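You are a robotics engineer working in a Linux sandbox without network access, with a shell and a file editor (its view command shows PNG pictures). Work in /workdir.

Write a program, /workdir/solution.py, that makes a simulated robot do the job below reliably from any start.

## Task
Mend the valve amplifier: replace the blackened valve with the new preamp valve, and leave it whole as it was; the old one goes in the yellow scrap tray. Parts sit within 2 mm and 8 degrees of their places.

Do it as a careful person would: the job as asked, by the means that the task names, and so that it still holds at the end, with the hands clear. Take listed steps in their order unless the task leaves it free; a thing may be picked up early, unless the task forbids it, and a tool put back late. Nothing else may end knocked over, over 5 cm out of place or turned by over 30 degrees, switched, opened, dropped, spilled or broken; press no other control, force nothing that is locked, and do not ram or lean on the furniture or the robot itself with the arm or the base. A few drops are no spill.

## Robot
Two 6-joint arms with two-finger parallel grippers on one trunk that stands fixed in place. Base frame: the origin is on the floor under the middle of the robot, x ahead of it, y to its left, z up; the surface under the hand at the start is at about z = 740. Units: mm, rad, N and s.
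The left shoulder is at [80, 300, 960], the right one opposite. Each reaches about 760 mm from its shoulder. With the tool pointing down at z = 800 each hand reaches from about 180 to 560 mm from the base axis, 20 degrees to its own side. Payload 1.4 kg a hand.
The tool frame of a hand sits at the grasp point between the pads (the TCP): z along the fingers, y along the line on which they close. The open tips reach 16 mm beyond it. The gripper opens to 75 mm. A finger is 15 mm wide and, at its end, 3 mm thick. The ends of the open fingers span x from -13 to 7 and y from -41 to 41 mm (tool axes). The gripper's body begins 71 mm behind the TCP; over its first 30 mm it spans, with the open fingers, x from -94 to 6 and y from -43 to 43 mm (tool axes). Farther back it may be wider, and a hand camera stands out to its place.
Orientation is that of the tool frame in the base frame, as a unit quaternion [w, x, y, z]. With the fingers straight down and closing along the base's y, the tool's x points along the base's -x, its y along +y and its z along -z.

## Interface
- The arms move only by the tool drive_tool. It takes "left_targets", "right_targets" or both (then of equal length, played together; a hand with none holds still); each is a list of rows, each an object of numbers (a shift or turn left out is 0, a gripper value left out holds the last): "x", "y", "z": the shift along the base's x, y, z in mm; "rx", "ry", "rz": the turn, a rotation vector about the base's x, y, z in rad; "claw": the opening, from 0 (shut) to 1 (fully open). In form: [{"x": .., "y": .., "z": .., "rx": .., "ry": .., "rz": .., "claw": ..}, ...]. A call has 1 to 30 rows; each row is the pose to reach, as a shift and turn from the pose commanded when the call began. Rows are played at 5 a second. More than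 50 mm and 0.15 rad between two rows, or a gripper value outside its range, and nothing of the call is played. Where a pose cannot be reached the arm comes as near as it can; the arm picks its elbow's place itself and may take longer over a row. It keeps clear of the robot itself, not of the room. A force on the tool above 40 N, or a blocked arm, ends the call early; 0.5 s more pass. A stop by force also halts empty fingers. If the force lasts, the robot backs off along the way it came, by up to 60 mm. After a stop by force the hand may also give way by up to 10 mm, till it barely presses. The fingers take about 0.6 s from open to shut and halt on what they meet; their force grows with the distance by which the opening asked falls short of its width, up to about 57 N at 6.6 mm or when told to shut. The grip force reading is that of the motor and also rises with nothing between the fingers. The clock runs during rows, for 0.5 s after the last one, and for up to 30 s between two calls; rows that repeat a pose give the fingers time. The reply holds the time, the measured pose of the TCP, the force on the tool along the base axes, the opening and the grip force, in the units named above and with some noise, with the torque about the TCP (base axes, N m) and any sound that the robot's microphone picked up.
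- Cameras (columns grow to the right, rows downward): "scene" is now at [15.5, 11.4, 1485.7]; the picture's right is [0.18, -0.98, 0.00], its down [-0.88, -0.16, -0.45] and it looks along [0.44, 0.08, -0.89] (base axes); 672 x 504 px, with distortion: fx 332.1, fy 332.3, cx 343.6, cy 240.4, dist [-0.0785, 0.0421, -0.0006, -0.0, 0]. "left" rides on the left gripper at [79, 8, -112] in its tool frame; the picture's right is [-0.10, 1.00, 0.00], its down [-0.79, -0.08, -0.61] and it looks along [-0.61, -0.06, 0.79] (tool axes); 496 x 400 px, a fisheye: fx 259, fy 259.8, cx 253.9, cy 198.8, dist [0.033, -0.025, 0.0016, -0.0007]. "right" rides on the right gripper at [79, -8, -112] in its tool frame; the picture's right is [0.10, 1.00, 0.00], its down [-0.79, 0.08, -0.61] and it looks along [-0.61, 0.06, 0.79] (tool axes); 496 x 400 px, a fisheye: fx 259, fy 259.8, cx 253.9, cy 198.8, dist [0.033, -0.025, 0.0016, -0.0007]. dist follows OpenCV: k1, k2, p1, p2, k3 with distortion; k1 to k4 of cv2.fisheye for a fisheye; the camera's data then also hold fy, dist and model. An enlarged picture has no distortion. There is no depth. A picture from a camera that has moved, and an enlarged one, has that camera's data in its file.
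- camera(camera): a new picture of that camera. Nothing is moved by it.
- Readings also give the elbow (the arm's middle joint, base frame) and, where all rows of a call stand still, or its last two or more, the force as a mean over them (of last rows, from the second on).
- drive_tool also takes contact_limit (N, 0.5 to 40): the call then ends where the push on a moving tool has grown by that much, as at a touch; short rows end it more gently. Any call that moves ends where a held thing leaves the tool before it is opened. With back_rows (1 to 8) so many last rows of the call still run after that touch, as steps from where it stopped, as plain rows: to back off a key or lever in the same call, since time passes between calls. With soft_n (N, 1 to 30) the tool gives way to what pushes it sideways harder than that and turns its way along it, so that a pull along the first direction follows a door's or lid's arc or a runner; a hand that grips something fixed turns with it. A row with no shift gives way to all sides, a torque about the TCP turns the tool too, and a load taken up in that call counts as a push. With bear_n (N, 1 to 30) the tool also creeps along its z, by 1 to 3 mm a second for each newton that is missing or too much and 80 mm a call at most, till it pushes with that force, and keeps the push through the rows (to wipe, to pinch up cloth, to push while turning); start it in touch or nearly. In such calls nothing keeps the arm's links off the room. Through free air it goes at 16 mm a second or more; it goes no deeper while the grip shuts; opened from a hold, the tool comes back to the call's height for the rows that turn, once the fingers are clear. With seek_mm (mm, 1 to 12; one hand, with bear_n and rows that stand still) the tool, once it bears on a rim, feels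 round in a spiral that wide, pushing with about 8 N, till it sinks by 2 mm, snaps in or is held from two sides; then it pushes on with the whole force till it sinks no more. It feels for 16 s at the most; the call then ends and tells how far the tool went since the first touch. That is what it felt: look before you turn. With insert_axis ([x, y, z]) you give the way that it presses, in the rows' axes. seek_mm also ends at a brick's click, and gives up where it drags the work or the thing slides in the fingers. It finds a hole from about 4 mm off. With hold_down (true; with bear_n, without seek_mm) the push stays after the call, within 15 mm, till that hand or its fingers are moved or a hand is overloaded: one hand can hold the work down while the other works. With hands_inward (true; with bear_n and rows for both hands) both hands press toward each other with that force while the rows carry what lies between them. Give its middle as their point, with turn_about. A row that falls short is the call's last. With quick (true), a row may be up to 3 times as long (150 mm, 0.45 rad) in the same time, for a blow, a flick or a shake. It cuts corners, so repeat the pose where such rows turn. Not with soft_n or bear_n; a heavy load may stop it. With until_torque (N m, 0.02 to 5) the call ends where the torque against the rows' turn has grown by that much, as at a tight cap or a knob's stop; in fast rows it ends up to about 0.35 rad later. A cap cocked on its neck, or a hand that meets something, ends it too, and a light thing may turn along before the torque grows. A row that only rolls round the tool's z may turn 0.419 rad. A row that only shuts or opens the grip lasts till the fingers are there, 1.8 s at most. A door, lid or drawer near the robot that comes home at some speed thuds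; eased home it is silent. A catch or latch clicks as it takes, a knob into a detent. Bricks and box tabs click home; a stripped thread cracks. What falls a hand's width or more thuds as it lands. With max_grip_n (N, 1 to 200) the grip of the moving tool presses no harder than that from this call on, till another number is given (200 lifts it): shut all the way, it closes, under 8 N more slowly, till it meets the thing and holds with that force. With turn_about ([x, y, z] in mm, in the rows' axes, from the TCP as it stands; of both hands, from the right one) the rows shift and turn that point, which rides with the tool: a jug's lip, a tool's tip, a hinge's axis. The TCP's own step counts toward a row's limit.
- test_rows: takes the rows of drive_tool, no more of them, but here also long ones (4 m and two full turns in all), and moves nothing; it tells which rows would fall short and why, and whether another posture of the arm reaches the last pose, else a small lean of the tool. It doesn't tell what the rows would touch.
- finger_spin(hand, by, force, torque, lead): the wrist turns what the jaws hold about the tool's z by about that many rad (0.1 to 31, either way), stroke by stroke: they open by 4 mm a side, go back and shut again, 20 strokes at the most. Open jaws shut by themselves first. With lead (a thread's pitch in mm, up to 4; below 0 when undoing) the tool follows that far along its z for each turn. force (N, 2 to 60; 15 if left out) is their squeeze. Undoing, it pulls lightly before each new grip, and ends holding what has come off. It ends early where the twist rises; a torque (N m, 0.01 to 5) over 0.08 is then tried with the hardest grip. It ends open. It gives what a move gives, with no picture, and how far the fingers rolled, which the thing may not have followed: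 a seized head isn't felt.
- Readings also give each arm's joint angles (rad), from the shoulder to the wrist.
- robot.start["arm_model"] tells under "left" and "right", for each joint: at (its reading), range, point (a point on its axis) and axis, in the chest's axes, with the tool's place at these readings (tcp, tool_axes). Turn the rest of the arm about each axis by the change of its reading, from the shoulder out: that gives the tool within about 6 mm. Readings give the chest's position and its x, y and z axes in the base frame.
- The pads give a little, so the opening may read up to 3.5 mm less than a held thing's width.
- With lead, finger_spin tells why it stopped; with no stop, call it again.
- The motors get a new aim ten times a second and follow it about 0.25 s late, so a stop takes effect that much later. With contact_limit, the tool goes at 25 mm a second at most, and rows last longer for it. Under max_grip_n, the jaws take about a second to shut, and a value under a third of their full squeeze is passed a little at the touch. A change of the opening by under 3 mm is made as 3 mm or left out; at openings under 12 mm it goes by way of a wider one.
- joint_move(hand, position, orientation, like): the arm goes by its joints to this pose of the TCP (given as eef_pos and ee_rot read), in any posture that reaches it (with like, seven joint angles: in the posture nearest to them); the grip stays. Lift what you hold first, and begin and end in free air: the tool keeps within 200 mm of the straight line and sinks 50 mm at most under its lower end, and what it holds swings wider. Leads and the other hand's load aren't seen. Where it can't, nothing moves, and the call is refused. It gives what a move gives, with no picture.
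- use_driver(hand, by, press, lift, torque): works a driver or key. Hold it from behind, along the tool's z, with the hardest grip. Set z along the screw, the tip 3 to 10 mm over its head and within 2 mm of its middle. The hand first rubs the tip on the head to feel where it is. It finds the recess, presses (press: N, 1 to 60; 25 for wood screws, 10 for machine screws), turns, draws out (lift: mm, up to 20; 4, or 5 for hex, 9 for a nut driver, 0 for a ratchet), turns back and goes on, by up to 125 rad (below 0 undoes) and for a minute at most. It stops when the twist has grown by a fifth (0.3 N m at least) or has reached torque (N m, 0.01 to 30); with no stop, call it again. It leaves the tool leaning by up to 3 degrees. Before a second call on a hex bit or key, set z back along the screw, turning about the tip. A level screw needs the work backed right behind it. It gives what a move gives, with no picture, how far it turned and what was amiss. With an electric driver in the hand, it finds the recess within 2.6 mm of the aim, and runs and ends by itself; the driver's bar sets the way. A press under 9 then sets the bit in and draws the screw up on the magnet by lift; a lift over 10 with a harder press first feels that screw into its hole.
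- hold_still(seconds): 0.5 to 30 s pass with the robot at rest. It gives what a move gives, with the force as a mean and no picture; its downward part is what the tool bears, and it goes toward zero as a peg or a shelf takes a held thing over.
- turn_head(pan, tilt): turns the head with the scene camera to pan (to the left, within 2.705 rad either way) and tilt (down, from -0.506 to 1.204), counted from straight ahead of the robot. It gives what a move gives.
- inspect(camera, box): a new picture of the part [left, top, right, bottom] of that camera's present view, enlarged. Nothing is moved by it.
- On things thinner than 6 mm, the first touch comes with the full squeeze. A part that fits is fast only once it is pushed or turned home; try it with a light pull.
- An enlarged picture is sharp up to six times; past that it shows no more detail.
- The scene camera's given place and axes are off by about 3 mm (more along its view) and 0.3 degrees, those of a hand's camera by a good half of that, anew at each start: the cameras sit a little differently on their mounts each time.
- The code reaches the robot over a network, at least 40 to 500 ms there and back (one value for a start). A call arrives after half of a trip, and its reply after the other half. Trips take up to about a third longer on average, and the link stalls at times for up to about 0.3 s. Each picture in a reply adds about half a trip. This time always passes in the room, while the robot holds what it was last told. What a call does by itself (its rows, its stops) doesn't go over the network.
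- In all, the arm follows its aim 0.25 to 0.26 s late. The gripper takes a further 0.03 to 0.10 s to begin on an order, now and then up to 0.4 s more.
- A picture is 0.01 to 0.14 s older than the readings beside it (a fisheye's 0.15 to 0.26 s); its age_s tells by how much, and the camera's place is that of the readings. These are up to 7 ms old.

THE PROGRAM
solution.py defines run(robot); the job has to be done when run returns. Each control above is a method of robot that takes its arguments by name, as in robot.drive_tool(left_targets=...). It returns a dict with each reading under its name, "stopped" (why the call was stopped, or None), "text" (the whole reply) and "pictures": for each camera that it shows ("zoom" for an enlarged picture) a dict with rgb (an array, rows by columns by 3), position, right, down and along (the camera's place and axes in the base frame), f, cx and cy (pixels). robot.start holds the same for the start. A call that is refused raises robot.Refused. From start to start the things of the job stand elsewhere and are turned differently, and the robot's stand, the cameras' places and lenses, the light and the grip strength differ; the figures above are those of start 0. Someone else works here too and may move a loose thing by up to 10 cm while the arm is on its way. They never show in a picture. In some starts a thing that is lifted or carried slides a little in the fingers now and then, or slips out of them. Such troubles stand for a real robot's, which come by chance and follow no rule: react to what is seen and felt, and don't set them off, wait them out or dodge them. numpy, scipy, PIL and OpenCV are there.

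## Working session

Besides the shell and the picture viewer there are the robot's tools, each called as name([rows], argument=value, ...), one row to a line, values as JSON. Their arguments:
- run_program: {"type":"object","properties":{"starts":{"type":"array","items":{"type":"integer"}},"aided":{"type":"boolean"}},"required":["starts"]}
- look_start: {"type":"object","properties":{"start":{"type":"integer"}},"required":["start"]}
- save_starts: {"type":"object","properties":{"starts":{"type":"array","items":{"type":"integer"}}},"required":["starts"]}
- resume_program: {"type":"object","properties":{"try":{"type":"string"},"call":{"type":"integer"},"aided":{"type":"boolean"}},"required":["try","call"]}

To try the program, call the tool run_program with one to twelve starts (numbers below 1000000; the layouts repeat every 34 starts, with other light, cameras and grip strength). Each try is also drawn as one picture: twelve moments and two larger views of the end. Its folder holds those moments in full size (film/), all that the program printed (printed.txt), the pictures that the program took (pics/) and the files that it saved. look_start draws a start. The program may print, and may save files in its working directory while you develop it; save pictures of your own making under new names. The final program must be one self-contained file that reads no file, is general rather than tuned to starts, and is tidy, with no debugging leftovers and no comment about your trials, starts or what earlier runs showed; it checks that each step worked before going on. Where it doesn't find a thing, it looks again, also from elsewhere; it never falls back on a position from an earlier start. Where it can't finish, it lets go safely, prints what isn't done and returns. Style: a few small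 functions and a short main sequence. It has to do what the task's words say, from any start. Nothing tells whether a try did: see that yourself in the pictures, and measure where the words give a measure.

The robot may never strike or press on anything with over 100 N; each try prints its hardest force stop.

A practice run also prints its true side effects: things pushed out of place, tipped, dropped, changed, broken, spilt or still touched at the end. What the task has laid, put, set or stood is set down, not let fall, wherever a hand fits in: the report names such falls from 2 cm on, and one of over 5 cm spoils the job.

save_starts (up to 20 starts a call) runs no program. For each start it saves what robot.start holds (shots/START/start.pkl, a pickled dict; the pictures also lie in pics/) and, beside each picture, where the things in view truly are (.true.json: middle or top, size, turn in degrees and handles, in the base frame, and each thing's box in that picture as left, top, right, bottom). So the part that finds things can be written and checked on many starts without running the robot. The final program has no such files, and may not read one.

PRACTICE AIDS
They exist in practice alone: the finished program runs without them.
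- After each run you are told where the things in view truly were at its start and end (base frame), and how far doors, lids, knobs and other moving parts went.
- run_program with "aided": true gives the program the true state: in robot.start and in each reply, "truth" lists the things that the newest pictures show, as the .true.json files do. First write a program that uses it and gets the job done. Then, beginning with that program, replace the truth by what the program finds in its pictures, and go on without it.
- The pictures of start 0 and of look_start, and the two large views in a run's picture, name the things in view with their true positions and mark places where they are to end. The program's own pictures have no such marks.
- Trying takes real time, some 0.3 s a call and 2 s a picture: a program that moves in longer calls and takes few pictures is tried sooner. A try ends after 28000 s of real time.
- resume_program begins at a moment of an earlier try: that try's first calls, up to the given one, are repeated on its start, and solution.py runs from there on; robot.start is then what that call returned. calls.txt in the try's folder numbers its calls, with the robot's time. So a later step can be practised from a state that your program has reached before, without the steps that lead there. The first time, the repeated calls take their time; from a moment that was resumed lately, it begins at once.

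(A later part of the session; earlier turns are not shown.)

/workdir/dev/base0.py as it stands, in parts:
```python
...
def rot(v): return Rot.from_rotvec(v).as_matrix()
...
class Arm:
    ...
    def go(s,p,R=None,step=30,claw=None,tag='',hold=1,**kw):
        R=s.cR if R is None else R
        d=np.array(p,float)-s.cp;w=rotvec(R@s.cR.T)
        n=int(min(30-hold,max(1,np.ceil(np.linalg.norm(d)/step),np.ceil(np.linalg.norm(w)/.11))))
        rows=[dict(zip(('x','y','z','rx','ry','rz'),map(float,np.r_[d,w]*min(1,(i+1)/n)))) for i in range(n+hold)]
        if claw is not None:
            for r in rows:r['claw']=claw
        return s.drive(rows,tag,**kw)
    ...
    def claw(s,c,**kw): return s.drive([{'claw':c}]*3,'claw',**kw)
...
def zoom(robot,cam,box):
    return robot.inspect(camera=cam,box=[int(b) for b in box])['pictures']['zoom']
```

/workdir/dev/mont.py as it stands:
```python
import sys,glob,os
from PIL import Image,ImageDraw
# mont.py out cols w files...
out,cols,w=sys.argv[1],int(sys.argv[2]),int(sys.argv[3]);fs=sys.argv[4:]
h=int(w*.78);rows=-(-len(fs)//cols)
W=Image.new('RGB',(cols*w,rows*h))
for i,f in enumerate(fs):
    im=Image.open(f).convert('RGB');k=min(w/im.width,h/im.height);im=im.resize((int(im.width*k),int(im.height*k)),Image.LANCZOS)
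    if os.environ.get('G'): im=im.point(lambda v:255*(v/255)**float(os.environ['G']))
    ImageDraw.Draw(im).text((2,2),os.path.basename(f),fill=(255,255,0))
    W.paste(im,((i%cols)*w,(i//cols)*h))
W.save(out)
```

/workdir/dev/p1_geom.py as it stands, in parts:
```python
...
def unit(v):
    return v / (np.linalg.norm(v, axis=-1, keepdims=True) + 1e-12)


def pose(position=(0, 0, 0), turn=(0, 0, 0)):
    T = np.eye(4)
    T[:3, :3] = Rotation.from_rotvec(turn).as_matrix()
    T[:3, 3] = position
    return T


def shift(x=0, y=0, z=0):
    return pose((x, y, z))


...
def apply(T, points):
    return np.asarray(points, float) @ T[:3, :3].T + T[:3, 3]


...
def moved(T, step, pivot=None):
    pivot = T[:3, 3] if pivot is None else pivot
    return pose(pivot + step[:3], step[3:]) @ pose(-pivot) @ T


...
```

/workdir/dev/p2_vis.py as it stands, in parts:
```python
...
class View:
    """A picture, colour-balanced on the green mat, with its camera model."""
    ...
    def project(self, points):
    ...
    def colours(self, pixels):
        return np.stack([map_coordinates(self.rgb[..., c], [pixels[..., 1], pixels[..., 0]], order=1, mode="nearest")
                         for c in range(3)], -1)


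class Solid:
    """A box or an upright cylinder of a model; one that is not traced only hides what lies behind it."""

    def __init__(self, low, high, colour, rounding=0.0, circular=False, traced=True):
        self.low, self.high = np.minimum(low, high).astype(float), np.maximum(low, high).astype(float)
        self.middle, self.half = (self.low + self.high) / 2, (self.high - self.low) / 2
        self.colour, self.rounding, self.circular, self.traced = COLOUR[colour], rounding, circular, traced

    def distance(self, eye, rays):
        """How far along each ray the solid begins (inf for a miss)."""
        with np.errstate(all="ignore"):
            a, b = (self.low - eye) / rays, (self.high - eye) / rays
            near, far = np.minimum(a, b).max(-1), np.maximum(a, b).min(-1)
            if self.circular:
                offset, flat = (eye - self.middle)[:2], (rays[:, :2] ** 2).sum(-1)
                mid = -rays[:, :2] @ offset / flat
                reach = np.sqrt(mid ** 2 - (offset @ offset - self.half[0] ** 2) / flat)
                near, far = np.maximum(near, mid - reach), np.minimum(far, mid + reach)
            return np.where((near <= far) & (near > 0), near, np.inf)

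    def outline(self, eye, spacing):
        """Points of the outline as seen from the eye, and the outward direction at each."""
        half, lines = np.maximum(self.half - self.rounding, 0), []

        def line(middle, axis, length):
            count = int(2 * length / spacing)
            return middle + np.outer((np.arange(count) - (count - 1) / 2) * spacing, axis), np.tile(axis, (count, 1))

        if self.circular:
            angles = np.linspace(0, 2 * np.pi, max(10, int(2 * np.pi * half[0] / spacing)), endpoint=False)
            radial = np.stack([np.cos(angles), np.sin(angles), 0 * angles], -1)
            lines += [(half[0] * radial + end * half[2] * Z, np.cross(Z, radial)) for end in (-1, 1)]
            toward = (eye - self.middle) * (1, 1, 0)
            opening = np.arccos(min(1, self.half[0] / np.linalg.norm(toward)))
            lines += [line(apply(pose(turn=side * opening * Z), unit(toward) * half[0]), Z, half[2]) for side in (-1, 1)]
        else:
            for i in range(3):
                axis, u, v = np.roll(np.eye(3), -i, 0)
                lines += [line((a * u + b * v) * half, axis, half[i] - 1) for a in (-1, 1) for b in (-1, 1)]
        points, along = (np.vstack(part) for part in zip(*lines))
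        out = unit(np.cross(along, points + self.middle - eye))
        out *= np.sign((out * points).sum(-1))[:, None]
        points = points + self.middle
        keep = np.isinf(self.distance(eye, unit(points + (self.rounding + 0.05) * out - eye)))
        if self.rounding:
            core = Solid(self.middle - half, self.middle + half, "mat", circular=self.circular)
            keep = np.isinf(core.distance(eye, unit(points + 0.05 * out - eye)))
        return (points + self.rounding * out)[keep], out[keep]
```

```bash
cd /workdir; python3 - <<'E'
s=open('dev/p2_vis.py').read()
i=s.index('class Solid:')
s=s[:i]+'''class Solid:
    """A box or upright cylinder of a model. One that is not traced only hides or backs the others."""

    def __init__(self, low, high, colour, rounding=0.0, circular=False, traced=True):
        self.middle, self.half = np.add(low, high) / 2, np.abs(np.subtract(high, low)) / 2
        self.colour, self.rounding, self.circular, self.traced = COLOUR[colour], rounding, circular, traced

    def distance(self, eye, rays, shrink=0.0):
        """How far along each ray the solid begins (inf for a miss)."""
        offset, half = eye - self.middle, np.maximum(self.half - shrink, 0.01)
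        with np.errstate(all="ignore"):
            a, b = (-half - offset) / rays, (half - offset) / rays
            near, far = np.minimum(a, b).max(-1), np.maximum(a, b).min(-1)
            if self.circular:
                flat = (rays[:, :2] ** 2).sum(-1)
                mid = -rays[:, :2] @ offset[:2] / flat
                chord = np.sqrt(mid ** 2 - (offset[:2] @ offset[:2] - half[0] ** 2) / flat)
                near, far = np.maximum(near, mid - chord), np.minimum(far, mid + chord)
            return np.where((near <= far) & (near > 0), near, np.inf)

    def outline(self, eye, spacing):
        """Points of the outline as seen from the eye, with the direction along it and out of it."""
        half = np.maximum(self.half - self.rounding, 0.01)

        def line(middle, axis, reach):
            count = int(2 * reach / spacing)
            return middle + np.outer((np.arange(count) - (count - 1) / 2) * spacing, axis), np.tile(axis, (count, 1))

        if self.circular:
            angles = np.linspace(0, 2 * np.pi, max(16, int(2 * np.pi * self.half[0] / spacing)), endpoint=False)
            radial = np.stack([np.cos(angles), np.sin(angles), 0 * angles], -1)
            lines = [(half[0] * radial + end * half[2] * Z, np.cross(Z, radial)) for end in (-1, 1)]
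            toward = (eye - self.middle) * (1, 1, 0)
            angle = np.arccos(min(1, half[0] / np.linalg.norm(toward)))
            lines += [line(apply(pose(turn=side * angle * Z), unit(toward) * half[0]), Z, half[2]) for side in (-1, 1)]
        else:
            frames = [np.roll(np.eye(3), -i, 0) for i in range(3)]
            lines = [line((a * u + b * v) * half, w, w @ half - 1) for w, u, v in frames for a in (-1, 1) for b in (-1, 1)]
        points, along = (np.vstack(part) for part in zip(*lines))
        out = unit(np.cross(along, points + self.middle - eye))
        out *= np.sign((out * points).sum(-1))[:, None]
        points = points + self.middle
        keep = np.isinf(self.distance(eye, unit(points + 0.005 * out - eye), self.rounding))
        return (points + self.rounding * out)[keep], along[keep], out[keep]


def cylinder(x, y, radius, bottom, top, colour, **options):
    return Solid((x - radius, y - radius, bottom), (x + radius, y + radius, top), colour, circular=True, **options)


Edges = namedtuple("Edges", "points pixels normals inner outer")
Fit = namedtuple("Fit", "pose share count")


def visible_edges(view, model, T, backdrop, spacing):
    """The model's outline points that lie in view, with the colours expected on their two sides."""
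    eye = apply(inv(T), view.eye)
    traced = [i for i, solid in enumerate(model) if solid.traced]
    outlines = [model[i].outline(eye, spacing) for i in traced]
    owner = np.repeat(traced, [len(o[0]) for o in outlines])
    points, along, out = (np.vstack(part) for part in zip(*outlines))
    depth = np.linalg.norm(points - eye, axis=1)
    margin = out * depth[:, None] * 1.5 / view.f[0]
    inside, outside = (np.array([solid.distance(eye, unit(points + side * margin - eye), 0.3 * solid.rounding)
                                 for solid in model]) for side in (-1, 1))
    inside[owner, np.arange(len(owner))] = outside[owner, np.arange(len(owner))] = np.inf
    palette = np.array([solid.colour for solid in model])
    inner = palette[owner]
    outer = np.where(np.isinf(outside.min(0))[:, None], COLOUR[backdrop], palette[outside.argmin(0)])
    points, along, out = apply(T, points), along @ T[:3, :3].T, out @ T[:3, :3].T
    pixels = view.project(points)
    normals = unit(view.project(points + 0.1 * along) - pixels)[:, ::-1] * (1, -1)
    normals *= np.sign(((view.project(points + 0.1 * out) - pixels) * normals).sum(1))[:, None]
    keep = (np.minimum(inside.min(0), outside.min(0)) > depth * (1 - 5 / view.f[0])) & (inner != outer).any(1)
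    keep &= view.inside(pixels) & ((points - view.eye) @ view.axes[:, 2] > 10)
    return Edges(*(part[keep] for part in (points, pixels, normals, inner, outer)))


def edge_strength(view, edges, offsets):
    """How much the picture looks like each edge's colour step, at these offsets along its normal (1 = fully)."""
    inner, outer = edges.inner, edges.outer
    shading = 0.1 * (inner[:, :, None] * inner[:, None] + outer[:, :, None] * outer[:, None]) + 150 * np.eye(3)
    channel = np.linalg.solve(shading, (outer - inner)[..., None])[..., 0]
    channel /= (channel * (outer - inner)).sum(1, keepdims=True)
    pixels = edges.pixels[:, None] + edges.normals[:, None] * offsets[:, None]
    tangent = edges.normals[:, None, ::-1] * (1, -1)
    rgb = np.mean([view.colours(pixels + k * tangent) for k in (-1, 0, 1)], 0)
    per_pixel = 1 / (offsets[1] - offsets[0])
    slope = gaussian_filter1d((rgb * channel[:, None]).sum(-1), per_pixel, order=1) * per_pixel
    light = (gaussian_filter1d(rgb.mean(-1), 2 * per_pixel) + 20) / ((inner + outer).mean(1, keepdims=True) / 2 + 20)
    return 4 * slope / np.maximum(light, 0.3) * view.inside(pixels, 1)


def search(strength, slopes, tries=1200):
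    """The step (in units of the spread) that lays most of the outline on edges; slopes are pixels per unit."""
    random, reach = np.random.default_rng(0), strength.shape[1] // 2
    mean, root = np.zeros(slopes.shape[1]), np.eye(slopes.shape[1])
    for _ in range(9):
        blur = max(0.6, 0.2 * np.median(np.linalg.norm(slopes @ root, axis=1)))
        score = gaussian_filter1d(maximum_filter1d(np.clip(strength - 0.1, 0, 0.5), 2 * int(blur) + 1), blur)
        steps = mean + random.standard_normal((tries, len(mean))) @ root.T
        columns = np.clip(np.rint(steps @ slopes.T + reach).astype(int), 0, 2 * reach)
        total = score[np.arange(len(score)), columns].mean(1) - 0.002 * (steps ** 2).sum(1)
        best = steps[np.argsort(-total)[:tries // 20]]
        mean = best.mean(0)
        root = np.linalg.cholesky(np.atleast_2d(np.cov(best.T)) + 0.1 * root @ root.T)
    return mean


def nearest_edges(view, edges, reach):
    """Offset in pixels of the edge next to each outline point, and a weight for it."""
    offsets = np.arange(-reach - 3, reach + 3.1, 0.5)
    strength = edge_strength(view, edges, offsets)
    peak = (strength * np.exp(-0.5 * (offsets / reach) ** 2))[:, 3:-3].argmax(1) + 3
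    rows = np.arange(len(peak))
    for _ in range(2):
        peak += np.argmax([strength[rows, peak + k] for k in (-1, 0, 1)], 0) - 1
    a, b, c = (strength[rows, peak + k] for k in (-1, 0, 1))
    found = offsets[peak] + 0.25 * (c - a) / np.maximum(2 * b - a - c, 1e-6)
    return found, np.clip((b - 0.12) / 0.3, 0, 1) * (b >= np.maximum(a, c))


def fit(view, model, guess, spread, pivot=None, backdrop="mat", spacing=4.0):
    """Pose of the model in the picture. Spread: how far the guess may be off, in mm and degrees about the pivot."""
    pivot = guess[:3, 3] if pivot is None else pivot
    basis = (np.diag(spread) if np.ndim(spread) == 1 else np.array(spread)) * [1, 1, 1, DEG, DEG, DEG]
    basis = basis[basis.any(1)]
    step = np.zeros(len(basis))
    for reach in (0, 5, 3, 2):
        T = moved(guess, step @ basis, pivot)
        edges = visible_edges(view, model, T, backdrop, spacing)
        if len(edges.points) < 12:
            return Fit(guess, 0.0, 0)
        nudges = [moved(guess, (step + 0.01 * e) @ basis, pivot) @ inv(T) for e in np.eye(len(basis))]
        slopes = np.transpose([((view.project(apply(N, edges.points)) - edges.pixels) * edges.normals).sum(1) / 0.01
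                               for N in nudges])
        if not reach:
            wide = int(np.clip(2.5 * np.percentile(np.linalg.norm(slopes, axis=1), 80), 8, 120))
            step = search(edge_strength(view, edges, np.arange(-wide, wide + 1.0)), slopes)
            continue
        found, trust = nearest_edges(view, edges, reach)
        change = np.zeros(len(basis))
        for scale in np.geomspace(reach, 0.2 * reach + 0.3, 6):
            weight = trust / (1 + ((found - slopes @ change) / scale) ** 2) ** 2
            weighted = slopes.T * weight
            change = np.linalg.solve(weighted @ slopes + np.eye(len(basis)), weighted @ found - step)
        step = step + change
    agrees = (trust > 0.2) & (np.abs(found - slopes @ change) < 1.2)
    return Fit(moved(guess, step @ basis, pivot), agrees.mean(), agrees.sum())
'''
open('dev/p2_vis.py','w').write(s)
E
cat > dev/models0.py <<'E'
COLOUR = {name: np.array(rgb, float) for name, rgb in dict(
    mat=(78, 100, 82), red=(105, 52, 50), cream=(105, 102, 80), black=(42, 42, 42), white=(190, 190, 185),
    steel=(135, 133, 130), wood=(165, 128, 82), yellow=(185, 148, 45), brown=(90, 55, 33), glass=(80, 72, 70),
    grey=(72, 70, 70)).items()}
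PAR=dict(ch_r=3.,ch_x0=-50.,ch_x1=110.,ch_y=140.,ch_z=-52.,p_y=130.,p_top=-5.5,p_bot=-46.,p_x=-50.6,dot_x=-24.,dot_r=2.5,dot_z=.3,
 rail_y0=100.,rail_y1=110.,rail_x=30.,rail_z=9.,cap_x=80.,cap_y=8.,cap_r=15.5,cap_z=55.,can_r=19.5,can_z=66.,hole_r=7.,col_r=18.5,col_z=10.,sock_r=13.,sock_z=.3,
 t1_x0=68.,t1_x1=92.,t1_y0=48.,t1_y1=112.,t1_z=50.,t2_y0=-114.,t2_y1=-30.,t2_z=58.,cage_x=36.,cage_y=112.,cage_z=94.,h_x=7.,h_y=43.,h_z0=108.,h_r=2.)
def build(P,state):
    globals().update(P)
    m=[Solid((ch_x0,-ch_y,ch_z),(ch_x1,ch_y,0),'red',ch_r),Solid((p_x,-p_y,p_bot),(-49.9,p_y,p_top),'cream')]
    m+=[Solid((-64,y-10,-40),(-50,y+10,-20),'black',traced=False) for y in(40,-10)]
    m+=[Solid((t1_x0,t1_y0,0),(t1_x1,t1_y1,t1_z),'grey'),Solid((t1_x0,t2_y0,0),(t1_x1,t2_y1,t2_z),'grey')]
    m+=[Solid((57,56,0),(103,104,44),'grey',traced=False),Solid((57,-106,0),(103,-38,52),'grey',traced=False)]
    m+=[cylinder(cap_x,cap_y,16.5,0,cap_z-2,'red',traced=False),cylinder(cap_x,cap_y,cap_r,cap_z-.1,cap_z,'white')]
    if state=='cage':
        return m+[Solid((-cage_x,-cage_y,0),(cage_x,cage_y,cage_z),'black'),Solid((-h_x,-h_y,h_z0),(h_x,h_y,118),'steel',h_r)]
    m+=[cylinder(dot_x,y,dot_r,dot_z-.1,dot_z,'white') for y in(-70,0,70)]
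    m+=[Solid((-rail_x,s*rail_y0,rail_z-.1),(rail_x,s*rail_y1,rail_z),'steel') for s in(-1,1)]
    m+=[cylinder(0,0,16,0,76,'glass',traced=False),cylinder(0,-70,16,0,68,'glass',traced=False)]
    if state=='can':
        m+=[cylinder(0,70,20.5,0,64,'glass',traced=False),cylinder(0,70,can_r,can_z-.1,can_z,'white'),cylinder(0,70,hole_r,can_z,can_z+.1,'black')]
    if state=='valve': m+=[cylinder(0,70,18.5,0,58,'glass',traced=False)]
    if state=='empty':
        m+=[cylinder(0,70,col_r,col_z-.1,col_z,'white')]
    return m
E
cat > dev/tools.py <<'E'
import json,pickle,sys,os,glob
from PIL import Image
np.set_printoptions(precision=2,suppress=True,linewidth=170)
def load(path):
    if not path.startswith('/'): path='/workdir/runs/'+path
    d=json.load(open(path.replace('.png','.json')));d['rgb']=np.array(Image.open(path).convert('RGB'));return d
def draw(view,model,T,k=2,backdrop='mat',spacing=4.,crop=None,im=None):
    if im is None: im=cv2.resize((255*np.clip(view.rgb/255,0,1)**.75).astype(np.uint8),None,fx=k,fy=k,interpolation=cv2.INTER_CUBIC)
    e=visible_edges(view,model,T,backdrop,spacing)
    if len(e.points):
        f,w=nearest_edges(view,e,2)
        for p,a,b in zip(e.pixels,f,w):
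            cv2.circle(im,tuple(np.rint(((p+.5)*k-.5)*16).astype(int)),int(8*k+4),(0,255,0) if b>.2 and abs(a)<1.2 else (255,255,0) if b>.2 else (255,0,255),-1,cv2.LINE_AA,4)
    if crop:
        lo=np.maximum(e.pixels.min(0)-crop,0)*k;hi=(e.pixels.max(0)+crop)*k;im=im[int(lo[1]):int(hi[1]),int(lo[0]):int(hi[0])]
    return im
def sheet(ims,cols,w,out='/workdir/pics/a.png',asp=.78,labels=None):
    h=int(w*asp);W=Image.new('RGB',(cols*w,-(-len(ims)//cols)*h))
    for i,im in enumerate(ims):
        im=Image.fromarray(im);k=min(w/im.width,h/im.height);im=np.array(im.resize((int(im.width*k),int(im.height*k)),Image.LANCZOS))
        if labels: cv2.putText(im,str(labels[i]),(3,14),0,.5,(0,255,255))
        W.paste(Image.fromarray(im),((i%cols)*w,(i//cols)*h))
    W.save(out)
def show6(g): return np.r_[g[:3],g[3:]/DEG]
E
cat > dev/t.py <<'E'
for f in('p1_geom','p2_vis','models0','tools'):exec(open(f'/workdir/dev/{f}.py').read())
import time
A=shift(427,30,802)
views=[('001_start0/pics/006_zoom.png','cage'),('003_start0/pics/007_right.png','cage'),('003_start0/pics/017_left.png','cage'),('004_start0/pics/023_zoom.png','can'),('004_start0/pics/027_left.png','can'),('004_start0/pics/031_left.png','can'),('005_start0/pics/061_left.png','valve'),('005_start0/pics/075_left.png','empty'),('005_start0/pics/076_zoom.png','empty')]
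ims=[]
for f,st in views:
    v=View(load(f));m=build(PAR,st);t=time.time()
    hand=v.eye[2]<1300
    r=fit(v,m,A,[6,6,6,2.5,2.5,2.5] if hand else [3,3,3,.3,.3,.3],v.eye)
    print(f,show6(gap(A,r.pose)),round(r.share,2),r.count,round(time.time()-t,2));ims.append(draw(v,m,r.pose))
sheet(ims,3,640)
E
cd dev; python3 t.py
```

```text
001_start0/pics/006_zoom.png [ 4.63  0.04 -2.28 -0.2   0.11 -0.06] 0.53 312 0.09
003_start0/pics/007_right.png [-9.76  0.69 -2.15  0.24  2.19 -1.9 ] 0.76 136 0.05
003_start0/pics/017_left.png [ 6.75  1.42 13.78  0.44 -0.61  1.45] 0.53 254 0.08
004_start0/pics/023_zoom.png [2.72 0.37 1.58 0.08 0.15 0.08] 0.53 309 0.1
004_start0/pics/027_left.png [  9.15 -15.39  11.63  -2.02  -2.97   1.48] 0.62 291 0.09
004_start0/pics/031_left.png [  5.79 -14.72  11.14  -1.97  -2.68   1.48] 0.53 246 0.09
005_start0/pics/061_left.png [  3.85 -14.05  10.99  -1.53  -2.29   1.74] 0.48 197 0.08
005_start0/pics/075_left.png [  9.29 -15.73  12.82  -2.06  -2.92   1.27] 0.67 276 0.08
005_start0/pics/076_zoom.png [  8.28 -16.7   16.6   -1.56  -2.68   1.62] 0.48 136 0.07
```

View /workdir/pics/a.png

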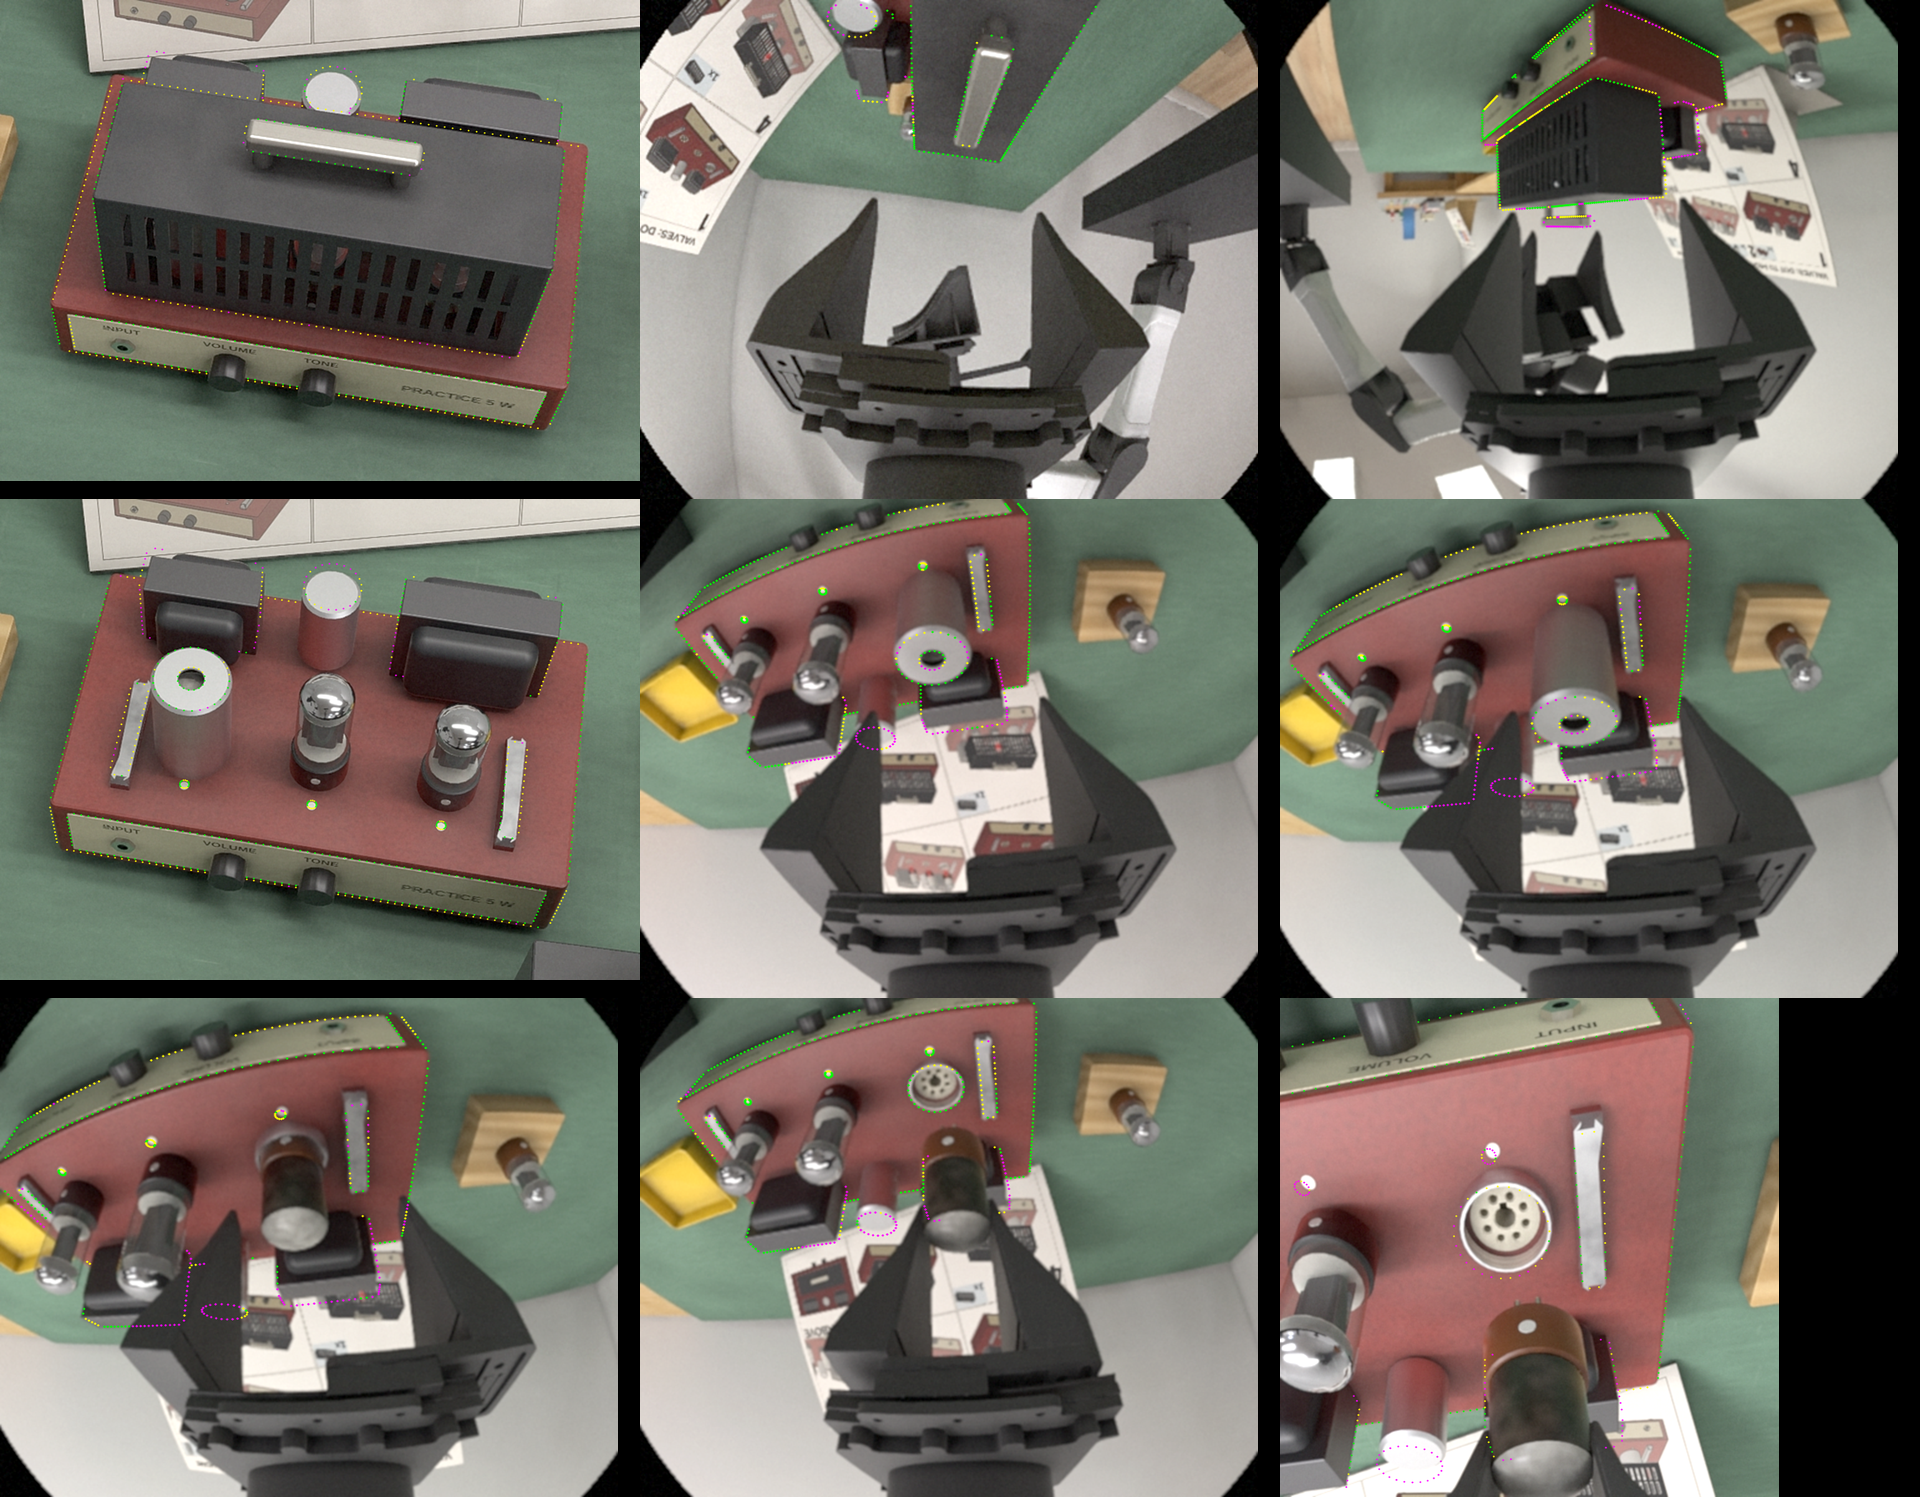

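```bash
cd /workdir; cat > dev/e4.py <<'E'
def lookat(A,target,head,elev,dist,cam_boxes,tag):
    # camera axis at given elevation toward target
    lean=90-elev-38+8
    G=pose(head,lean)
    d=rot([0,0,np.radians(head)])@np.array([np.cos(np.radians(elev+10)),0,-np.sin(np.radians(elev+10))])
    eye=np.array(target)-dist*d
    p=eye-G@np.array([79,0,-112.])
    print('look',tag,p,lean)
    A.go([A.cp[0],A.cp[1],max(p[2],A.cp[2])]);A.go(p,G,step=25,hold=3)
    for b in cam_boxes:
        if b is None: A.robot.camera(camera=A.hand)
        else: zoom(A.robot,A.hand,b)
def run(robot):
    L=Arm(robot,'left');R=Arm(robot,'right')
    R.claw(1);R.go(R.cp+[0,0,120])
    B=[None,[100,0,400,240]]
    lookat(R,[427,40,810],50,30,290,B,'a')
    lookat(R,[427,100,810],60,30,240,[None,[190,70,320,180]],'b')
    lookat(R,[410,0,800],0,35,300,B,'c')
    lookat(R,[440,-30,810],85,30,260,B,'d')
    # held valve from the side
    R.go([300,-50,900],pose(90,52));L.go([310,130,920])
    R.go([310,30,890],pose(90,52),hold=3)
    robot.camera(camera='right');zoom(robot,'right',[190,110,310,250])
    R.go([300,-150,960],pose(60,40))
    lookat(L,[427,100,810],0,40,220,[None,[170,20,330,180]],'e')
    lookat(L,[427,60,810],-50,35,260,B,'f')
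    L.go([350,300,950],pose(0,20))
    zoom(robot,'scene',[295,155,440,262])
    robot.camera(camera='scene')
    lookat(L,[483,269,780],0,35,260,[None,[190,50,320,180]],'g')
E
cat dev/base0.py dev/e4.py > solution.py; tail -3 runs/005_start0/calls.txt
```

```text
60 98.5 s inspect
61 101.9 s drive_tool
62 102.4 s inspect
```

resume_program(try="005_start0", call=62)

```text
start 0: the program ran to its end; ended at 160 s after 39 calls; force stops 0; side effects: va worn is still touched; picture: runs/006_start0/film.png
truly, at the start (base frame, mm): valve cage middle [427.0, 30.0, 861.0], turned -90.0 degrees; preamp valve middle [483.0, 269.0, 784.0], turned -90.0 degrees; power valve middle [427.0, 30.0, 833.0], turned -90.0 degrees; rectifier valve middle [427.0, -40.0, 829.0], turned -90.0 degrees; shield can middle [427.0, 100.0, 835.0], turned -90.0 degrees; yellow scrap tray top [492.0, -245.0, 744.0], turned -86.0 degrees; valve stand middle [483.0, 269.0, 752.0], turned -90.0 degrees; yellow scrap tray middle [492.0, -245.0, 755.0], turned -86.0 degrees; valve amplifier middle [450.0, 30.0, 800.0], turned -90.0 degrees; leaflet middle [729.0, 22.0, 873.0], turned -74.0 degrees
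truly, at the end (base frame, mm): valve cage middle [300.0, -204.0, 799.0], turned -88.0 degrees; preamp valve middle [483.0, 269.0, 784.0], turned -90.0 degrees; power valve middle [427.0, 30.0, 833.0], turned -90.0 degrees; rectifier valve middle [427.0, -40.0, 829.0], turned -90.0 degrees; shield can middle [298.0, 151.0, 773.0], turned -93.0 degrees; blackened valve middle [415.0, 269.0, 862.0], turned -91.0 degrees; yellow scrap tray top [492.0, -245.0, 744.0], turned -86.0 degrees; valve stand middle [483.0, 269.0, 752.0], turned -90.0 degrees; valve amplifier middle [450.0, 30.0, 800.0], turned -90.0 degrees; yellow scrap tray middle [492.0, -245.0, 755.0], turned -86.0 degrees; leaflet middle [729.0, 22.0, 873.0], turned -74.0 degrees
4 940.3] err [-2.08 -1.53  1.39] [-0.38  0.37  0.55] F [0.3 0.1 0. ] T [-0.02, 0.03, 0.05] w 74.5 0.0 None []
right  t 116.0 p [398.3  48.6 909.3] err [1.02 0.07 2.53] [ 0.25 -0.39 -0.82] F [-3.4 -3.6 -0.8] T [0.02, -0.04, -0.06] w 74.5 0.0 None []
look c [316.8    0.   944.01] 25
right  t 118.7 p [399.1  48.8 942.1] err [ 1.82  0.27 -1.91] [ 0.06 -0.12 -0.68] F [ 0.8  1.1 -1.9] T [0.03, -0.09, -0.01] w 74.5 0.1 None []
right  t 122.2 p [317.5   1.6 943.4] err [ 0.7   1.6  -0.61] [0.21 0.4  0.63] F [2.7 3.3 1.3] T [0.04, 0.03, 0.05] w 74.5 0.1 None []
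look d [ 433.48 -104.47  919.63] 30
right  t 124.7 p [317.4   1.5 943.5] err [ 0.6   1.5  -0.51] [0.21 0.4  0.63] F [2.1 0.8 0. ] T [0.02, 0.01, 0.05] w 74.5 0.1 None []
right  t 128.9 p [ 434.2 -104.4  920.2] err [0.72 0.07 0.57] [-0.32 -0.66 -0.64] F [-5.1 -1.8 -1.1] T [0.0, -0.06, -0.05] w 74.5 0.1 None []
right  t 132.4 p [300.3 -55.  898.4] err [ 0.3 -5.  -1.6] [-1.19 -0.07 -0.04] F [3.2 0.8 0.2] T [-0.09, -0.01, 0.02] w 74.5 0.2 None []
left  t 134.2 p [309.  130.3 920.9] err [-1.   0.3  0.9] [-0.05  0.34 -1.42] F [-2.4  2.3 -0.7] T [0.01, 0.03, -0.03] w 27.4 27.2 None []
right  t 136.5 p [308.4  27.7 890. ] err [-1.6 -2.3  0. ] [-0.43  0.12  0.69] F [-2.7 -1.8  0.4] T [-0.03, 0.02, 0.06] w 74.5 0.0 None []
right  t 140.2 p [ 301.2 -146.7  959.6] err [ 1.2  3.3 -0.4] [ 0.28 -0.24  0.75] F [ 0.1  0.6 -2.4] T [0.05, -0.06, 0.07] w 74.5 0.0 None []
look e [398.13 100.   900.3 ] 20
left  t 141.5 p [309.4 129.8 921. ] err [-0.6 -0.2  1. ] [-0.1   0.12 -1.19] F [-1.4  1.9 -0.4] T [0.02, 0.05, -0.09] w 27.4 26.6 None []
left  t 143.8 p [401.6  99.8 901.1] err [ 3.47 -0.2   0.8 ] [-0.38 -1.09  0.17] F [-4.4  1.9 -0.3] T [-0.01, -0.06, 0.02] w 27.4 26.9 None []
look f [385.27 109.73 925.73] 25
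left  t 146.3 p [403.   99.8 923.8] err [ 4.87 -0.2  -1.93] [-0.13 -0.85  0.09] F [-0.3  0.2 -3.3] T [0.02, -0.04, 0.06] w 27.4 26.7 None []
left  t 149.5 p [386.5 110.3 924.3] err [ 1.23  0.57 -1.43] [-0.18  0.63  0.09] F [ 3.2 -2.1  0. ] T [0.03, 0.03, 0.05] w 27.4 26.6 None []
left  t 153.4 p [354.1 299.2 951. ] err [ 4.1 -0.8  1. ] [-0.57 -0.87 -1.38] F [ 3.   0.2 -0.3] T [-0.02, -0.05, -0.05] w 27.4 26.8 None []
look g [418.08 269.   895.73] 25
left  t 155.9 p [353.8 299.1 951. ] err [ 3.8 -0.9  1. ] [-0.61 -0.73 -1.15] F [2.9 0.3 0.2] T [0.05, -0.07, -0.04] w 27.4 27.3 None []
left  t 158.2 p [416.5 267.3 897.3] err [-1.58 -1.7   1.57] [-0.31  0.29 -1.24] F [-1.6  1.8 -0.6] T [-0.04, 0.07, -0.06] w 27.4 26.4 None []
```

```bash
cd /workdir; ls runs/006_start0/pics/*.png | xargs -n1 basename | tr '\n' ' '; G=0.8 python3 dev/mont.py pics/a.png 4 490 $(ls runs/006_start0/pics/*zoom.png | tail -n 9) $(ls runs/006_start0/pics/*right.png | tail -n 5 | head -3)
```

```text
080_zoom.png 087_right.png 088_zoom.png 091_right.png 092_zoom.png 096_right.png 097_zoom.png 101_right.png 102_zoom.png 107_right.png 108_zoom.png 113_left.png 114_zoom.png 117_left.png 118_zoom.png 121_zoom.png 122_scene.png 125_left.png 126_zoom.png 
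```

View /workdir/pics/a.png

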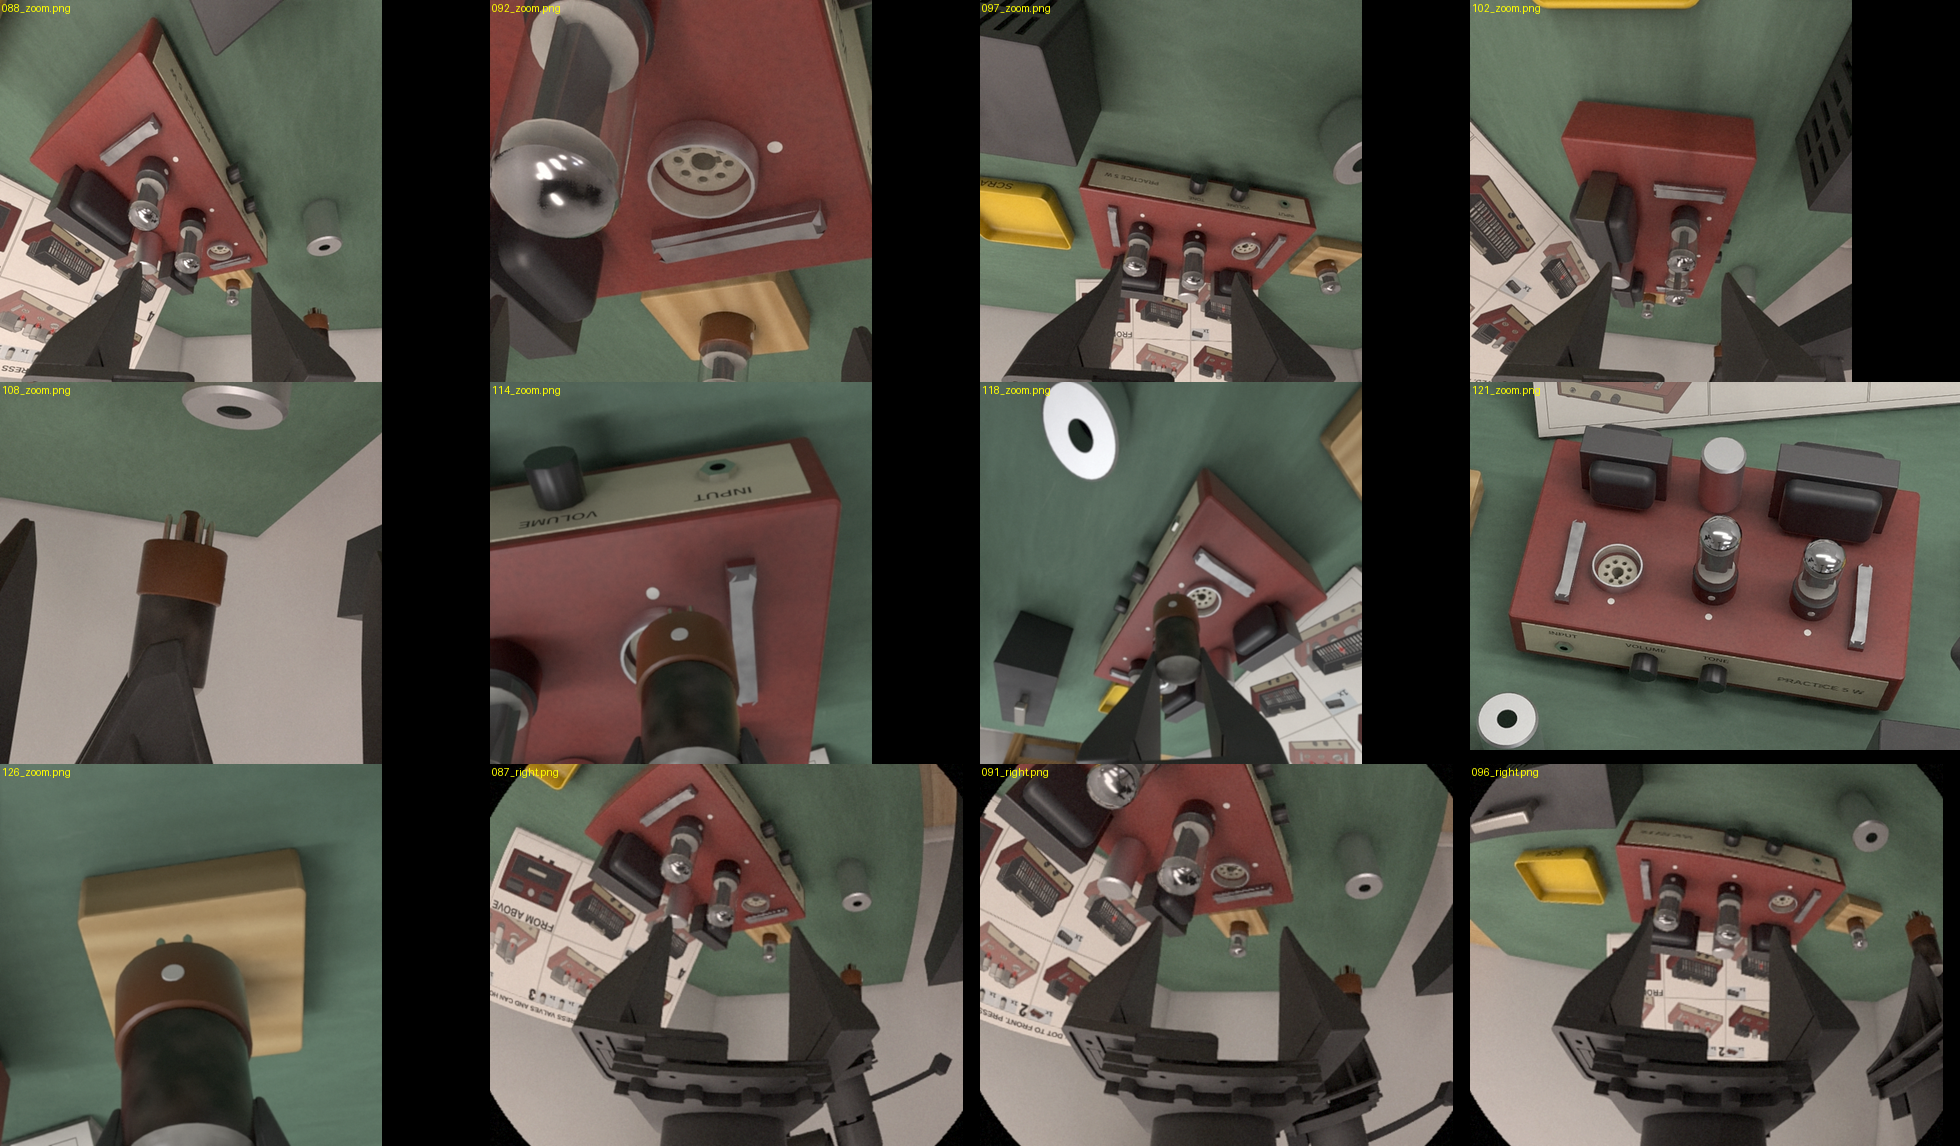

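```bash
cd /workdir; cat > dev/bundle.py <<'E'
from scipy.spatial import cKDTree
def bundle(views,build,PAR,free,iters=6,reaches=(6,5,4,3,2,2,2,2),backdrop='mat',prior=3.,spacing=3.):
    # views: list of [View,state,T]
    PAR=dict(PAR);P0=dict(PAR);n=len(free)
    for it in range(iters):
        reach=reaches[it];rows=[];res=[];wts=[]
        for vi,(v,st,T) in enumerate(views):
            m=build(PAR,st);e=visible_edges(v,m,T,backdrop,spacing)
            f,w=nearest_edges(v,e,reach)
            J=np.zeros((len(f),n+6*len(views)))
            for k in range(6):
                s=np.zeros(6);s[k]=.01 if k<3 else .01*DEG
                J[:,n+6*vi+k]=((v.project(apply(moved(T,s)@inv(T),e.points))-e.pixels)*e.normals).sum(1)/.01
            eye=apply(inv(T),v.eye);loc=apply(inv(T),e.points)
            for j,name in enumerate(free):
                m2=build({**PAR,name:PAR[name]+.002},st)
                ch=[b for a,b in zip(m,m2) if b.traced and (abs(a.middle-b.middle).max()+abs(a.half-b.half).max()+abs(a.rounding-b.rounding)>1e-9)]
                if not ch: continue
                pts=np.vstack([b.outline(eye,spacing)[0] for b in ch])
                if not len(pts): continue
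                d,i=cKDTree(pts).query(loc);ok=d<.006
                J[ok,j]=((v.project(apply(T,pts[i[ok]]))-e.pixels[ok])*e.normals[ok]).sum(1)/.002
            rows.append(J);res.append(f);wts.append(w)
        J=np.vstack(rows);f=np.concatenate(res);w0=np.concatenate(wts);x=np.zeros(J.shape[1])
        lam=np.r_[np.full(n,1/prior**2),np.full(6*len(views),1e-3)];off=np.r_[[PAR[k]-P0[k] for k in free],np.zeros(6*len(views))]
        for sc in np.geomspace(reach,.25*reach+.2,6):
            w=w0/(1+((f-J@x)/sc)**2)**2;H=(J.T*w)@J+np.diag(lam);x=np.linalg.solve(H,(J.T*w)@f-lam*off)
        for j,name in enumerate(free):PAR[name]+=x[j]
        for vi,V in enumerate(views):V[2]=moved(V[2],x[n+6*vi:n+6*vi+6]*[1,1,1,DEG,DEG,DEG])
        r=f-J@x;print(it,'med',np.median(abs(r[w0>.3])).round(3),'inl',((abs(r)<1)&(w0>.2)).mean().round(3))
    sd=np.sqrt(np.diag(np.linalg.inv(H)))
    print(', '.join(f'{k}={PAR[k]:.2f}({s:.2f})' for k,s in zip(free,sd)))
    return PAR
E
cat > dev/t.py <<'E'
for f in('p1_geom','p2_vis','models0','tools','bundle'):exec(open(f'/workdir/dev/{f}.py').read())
A=shift(427,30,802)
PAR.update(ch_z=-51,ch_r=2,rail_y0=99,rail_y1=107,rail_z=11,cap_z=51,col_z=10,col_r=18,can_r=20,dot_x=-25,dot_r=2.6,t1_z=48,t2_z=58)
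L=[('001_start0/pics/006_zoom.png','cage'),('003_start0/pics/009_zoom.png','cage'),('003_start0/pics/007_right.png','cage'),('003_start0/pics/008_zoom.png','cage'),('003_start0/pics/017_left.png','cage'),('003_start0/pics/018_zoom.png','cage'),('004_start0/pics/023_zoom.png','can'),('004_start0/pics/024_zoom.png','can'),('004_start0/pics/027_left.png','can'),('004_start0/pics/029_zoom.png','can'),('004_start0/pics/031_left.png','can'),('004_start0/pics/032_zoom.png','can'),('005_start0/pics/061_left.png','valve'),('005_start0/pics/075_left.png','empty'),('005_start0/pics/076_zoom.png','empty'),('005_start0/pics/078_zoom.png','empty')]
L+=[(f'006_start0/pics/{n}.png','empty') for n in('087_right','088_zoom','091_right','092_zoom','096_right','097_zoom','101_right','102_zoom','117_left','118_zoom','121_zoom')]
views=[];prev=None
for f,st in L:
    v=View(load(f));m=build(PAR,st);hand=v.eye[2]<1300
    if hand and 'zoom' in f: T=prev
    else: T=fit(v,m,A,[6,6,6,2.5,2.5,2.5] if hand else [3,3,3,.3,.3,.3],v.eye).pose
    prev=T;views.append([v,st,T])
free=[k for k in PAR if k not in('ch_x1_','rail_x','sock_r','sock_z','dot_z')]
P=bundle(views,build,PAR,free,8)
pickle.dump((P,[V[2] for V in views]),open('/workdir/dev/b.pkl','wb'))
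for (f,_),V in zip(L,views):print(f,show6(gap(A,V[2])))
sheet([draw(v,build(P,st),T) for v,st,T in [views[i] for i in(0,5,6,9,14,19)]],3,660,asp=.9)
E
cd dev; python3 t.py
```

```text
0 med 0.316 inl 0.775
1 med 0.314 inl 0.804
2 med 0.284 inl 0.812
3 med 0.265 inl 0.811
4 med 0.236 inl 0.803
5 med 0.235 inl 0.801
6 med 0.234 inl 0.801
7 med 0.235 inl 0.802
ch_r=2.93(0.34), ch_x0=-49.91(0.13), ch_x1=108.99(0.23), ch_y=139.92(0.11), ch_z=-57.22(0.19), p_y=129.72(0.10), p_top=-6.47(0.11), p_bot=-45.83(0.21), p_x=-52.23(0.10), dot_x=-25.55(0.06), dot_r=2.64(0.03), rail_y0=98.78(0.06), rail_y1=108.89(0.08), rail_z=9.03(0.10), cap_x=77.64(0.19), cap_y=8.02(0.08), cap_r=15.96(0.06), cap_z=49.36(0.21), can_r=21.04(0.04), can_z=63.74(0.15), hole_r=6.36(0.13), col_r=18.26(0.04), col_z=8.37(0.12), t1_x0=68.68(0.28), t1_x1=88.82(0.17), t1_y0=46.25(0.09), t1_y1=109.30(0.12), t1_z=45.75(0.19), t2_y0=-113.55(0.11), t2_y1=-30.21(0.10), t2_z=57.69(0.20), cage_x=35.58(0.06), cage_y=111.47(0.09), cage_z=91.64(0.14), h_x=6.39(0.07), h_y=41.54(0.15), h_z0=108.03(0.22), h_r=0.31(0.31)
001_start0/pics/006_zoom.png [ 3.8   0.34  1.29  0.09 -0.89  0.08]
003_start0/pics/009_zoom.png [ 3.74  0.34  1.38  0.07 -0.88  0.09]
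003_start0/pics/007_right.png [-10.82  -1.51   1.31   0.37   3.08  -1.96]
003_start0/pics/008_zoom.png [-11.14  -1.32   1.25   1.13   3.22  -2.05]
003_start0/pics/017_left.png [ 7.87  1.16 15.13  0.24 -2.47  1.2 ]
003_start0/pics/018_zoom.png [ 8.19  2.64 15.27  0.18 -2.74  1.28]
004_start0/pics/023_zoom.png [ 3.77  0.35  1.43  0.08 -0.75  0.09]
004_start0/pics/024_zoom.png [ 3.23  0.35  1.19  0.07 -0.15  0.1 ]
004_start0/pics/027_left.png [  9.62 -15.28  11.96  -2.23  -3.46   1.52]
004_start0/pics/029_zoom.png [  9.5  -15.    12.39  -2.32  -3.77   1.53]
004_start0/pics/031_left.png [  6.23 -14.59  11.53  -2.22  -3.14   1.42]
004_start0/pics/032_zoom.png [  6.21 -14.33  11.94  -2.3   -3.67   1.45]
005_start0/pics/061_left.png [  4.52 -13.27  10.96  -2.31  -3.08   1.35]
005_start0/pics/075_left.png [  9.8  -15.8   13.22  -2.18  -3.57   1.34]
005_start0/pics/076_zoom.png [  9.99 -15.38  13.32  -2.25  -4.1    1.41]
005_start0/pics/078_zoom.png [ 3.02  0.32  2.38 -0.39 -1.45 -0.15]
006_start0/pics/087_right.png [-1.75  0.73 -2.19  1.87  2.7  -2.38]
006_start0/pics/088_zoom.png [-2.14  1.11 -1.59  1.94  2.85 -2.47]
006_start0/pics/091_right.png [-6.63  2.26 -1.56  1.53  2.53 -2.26]
006_start0/pics/092_zoom.png [-6.36  4.61 -2.45  1.68  2.55 -2.27]
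006_start0/pics/096_right.png [ 0.21 -2.34 -1.49  2.26  1.71 -2.59]
006_start0/pics/097_zoom.png [ 0.49 -1.75 -1.08  2.23  1.39 -2.61]
006_start0/pics/101_right.png [-0.06  0.45  1.55  0.96  2.19 -2.82]
006_start0/pics/102_zoom.png [-0.54  0.25  2.08  1.12  1.91 -2.69]
006_start0/pics/117_left.png [  8.85 -11.65  14.69  -2.    -3.09   1.37]
006_start0/pics/118_zoom.png [  9.26 -11.56  15.23  -2.04  -3.18   1.46]
006_start0/pics/121_zoom.png [ 3.82  0.34  1.44  0.07 -0.79  0.09]
```

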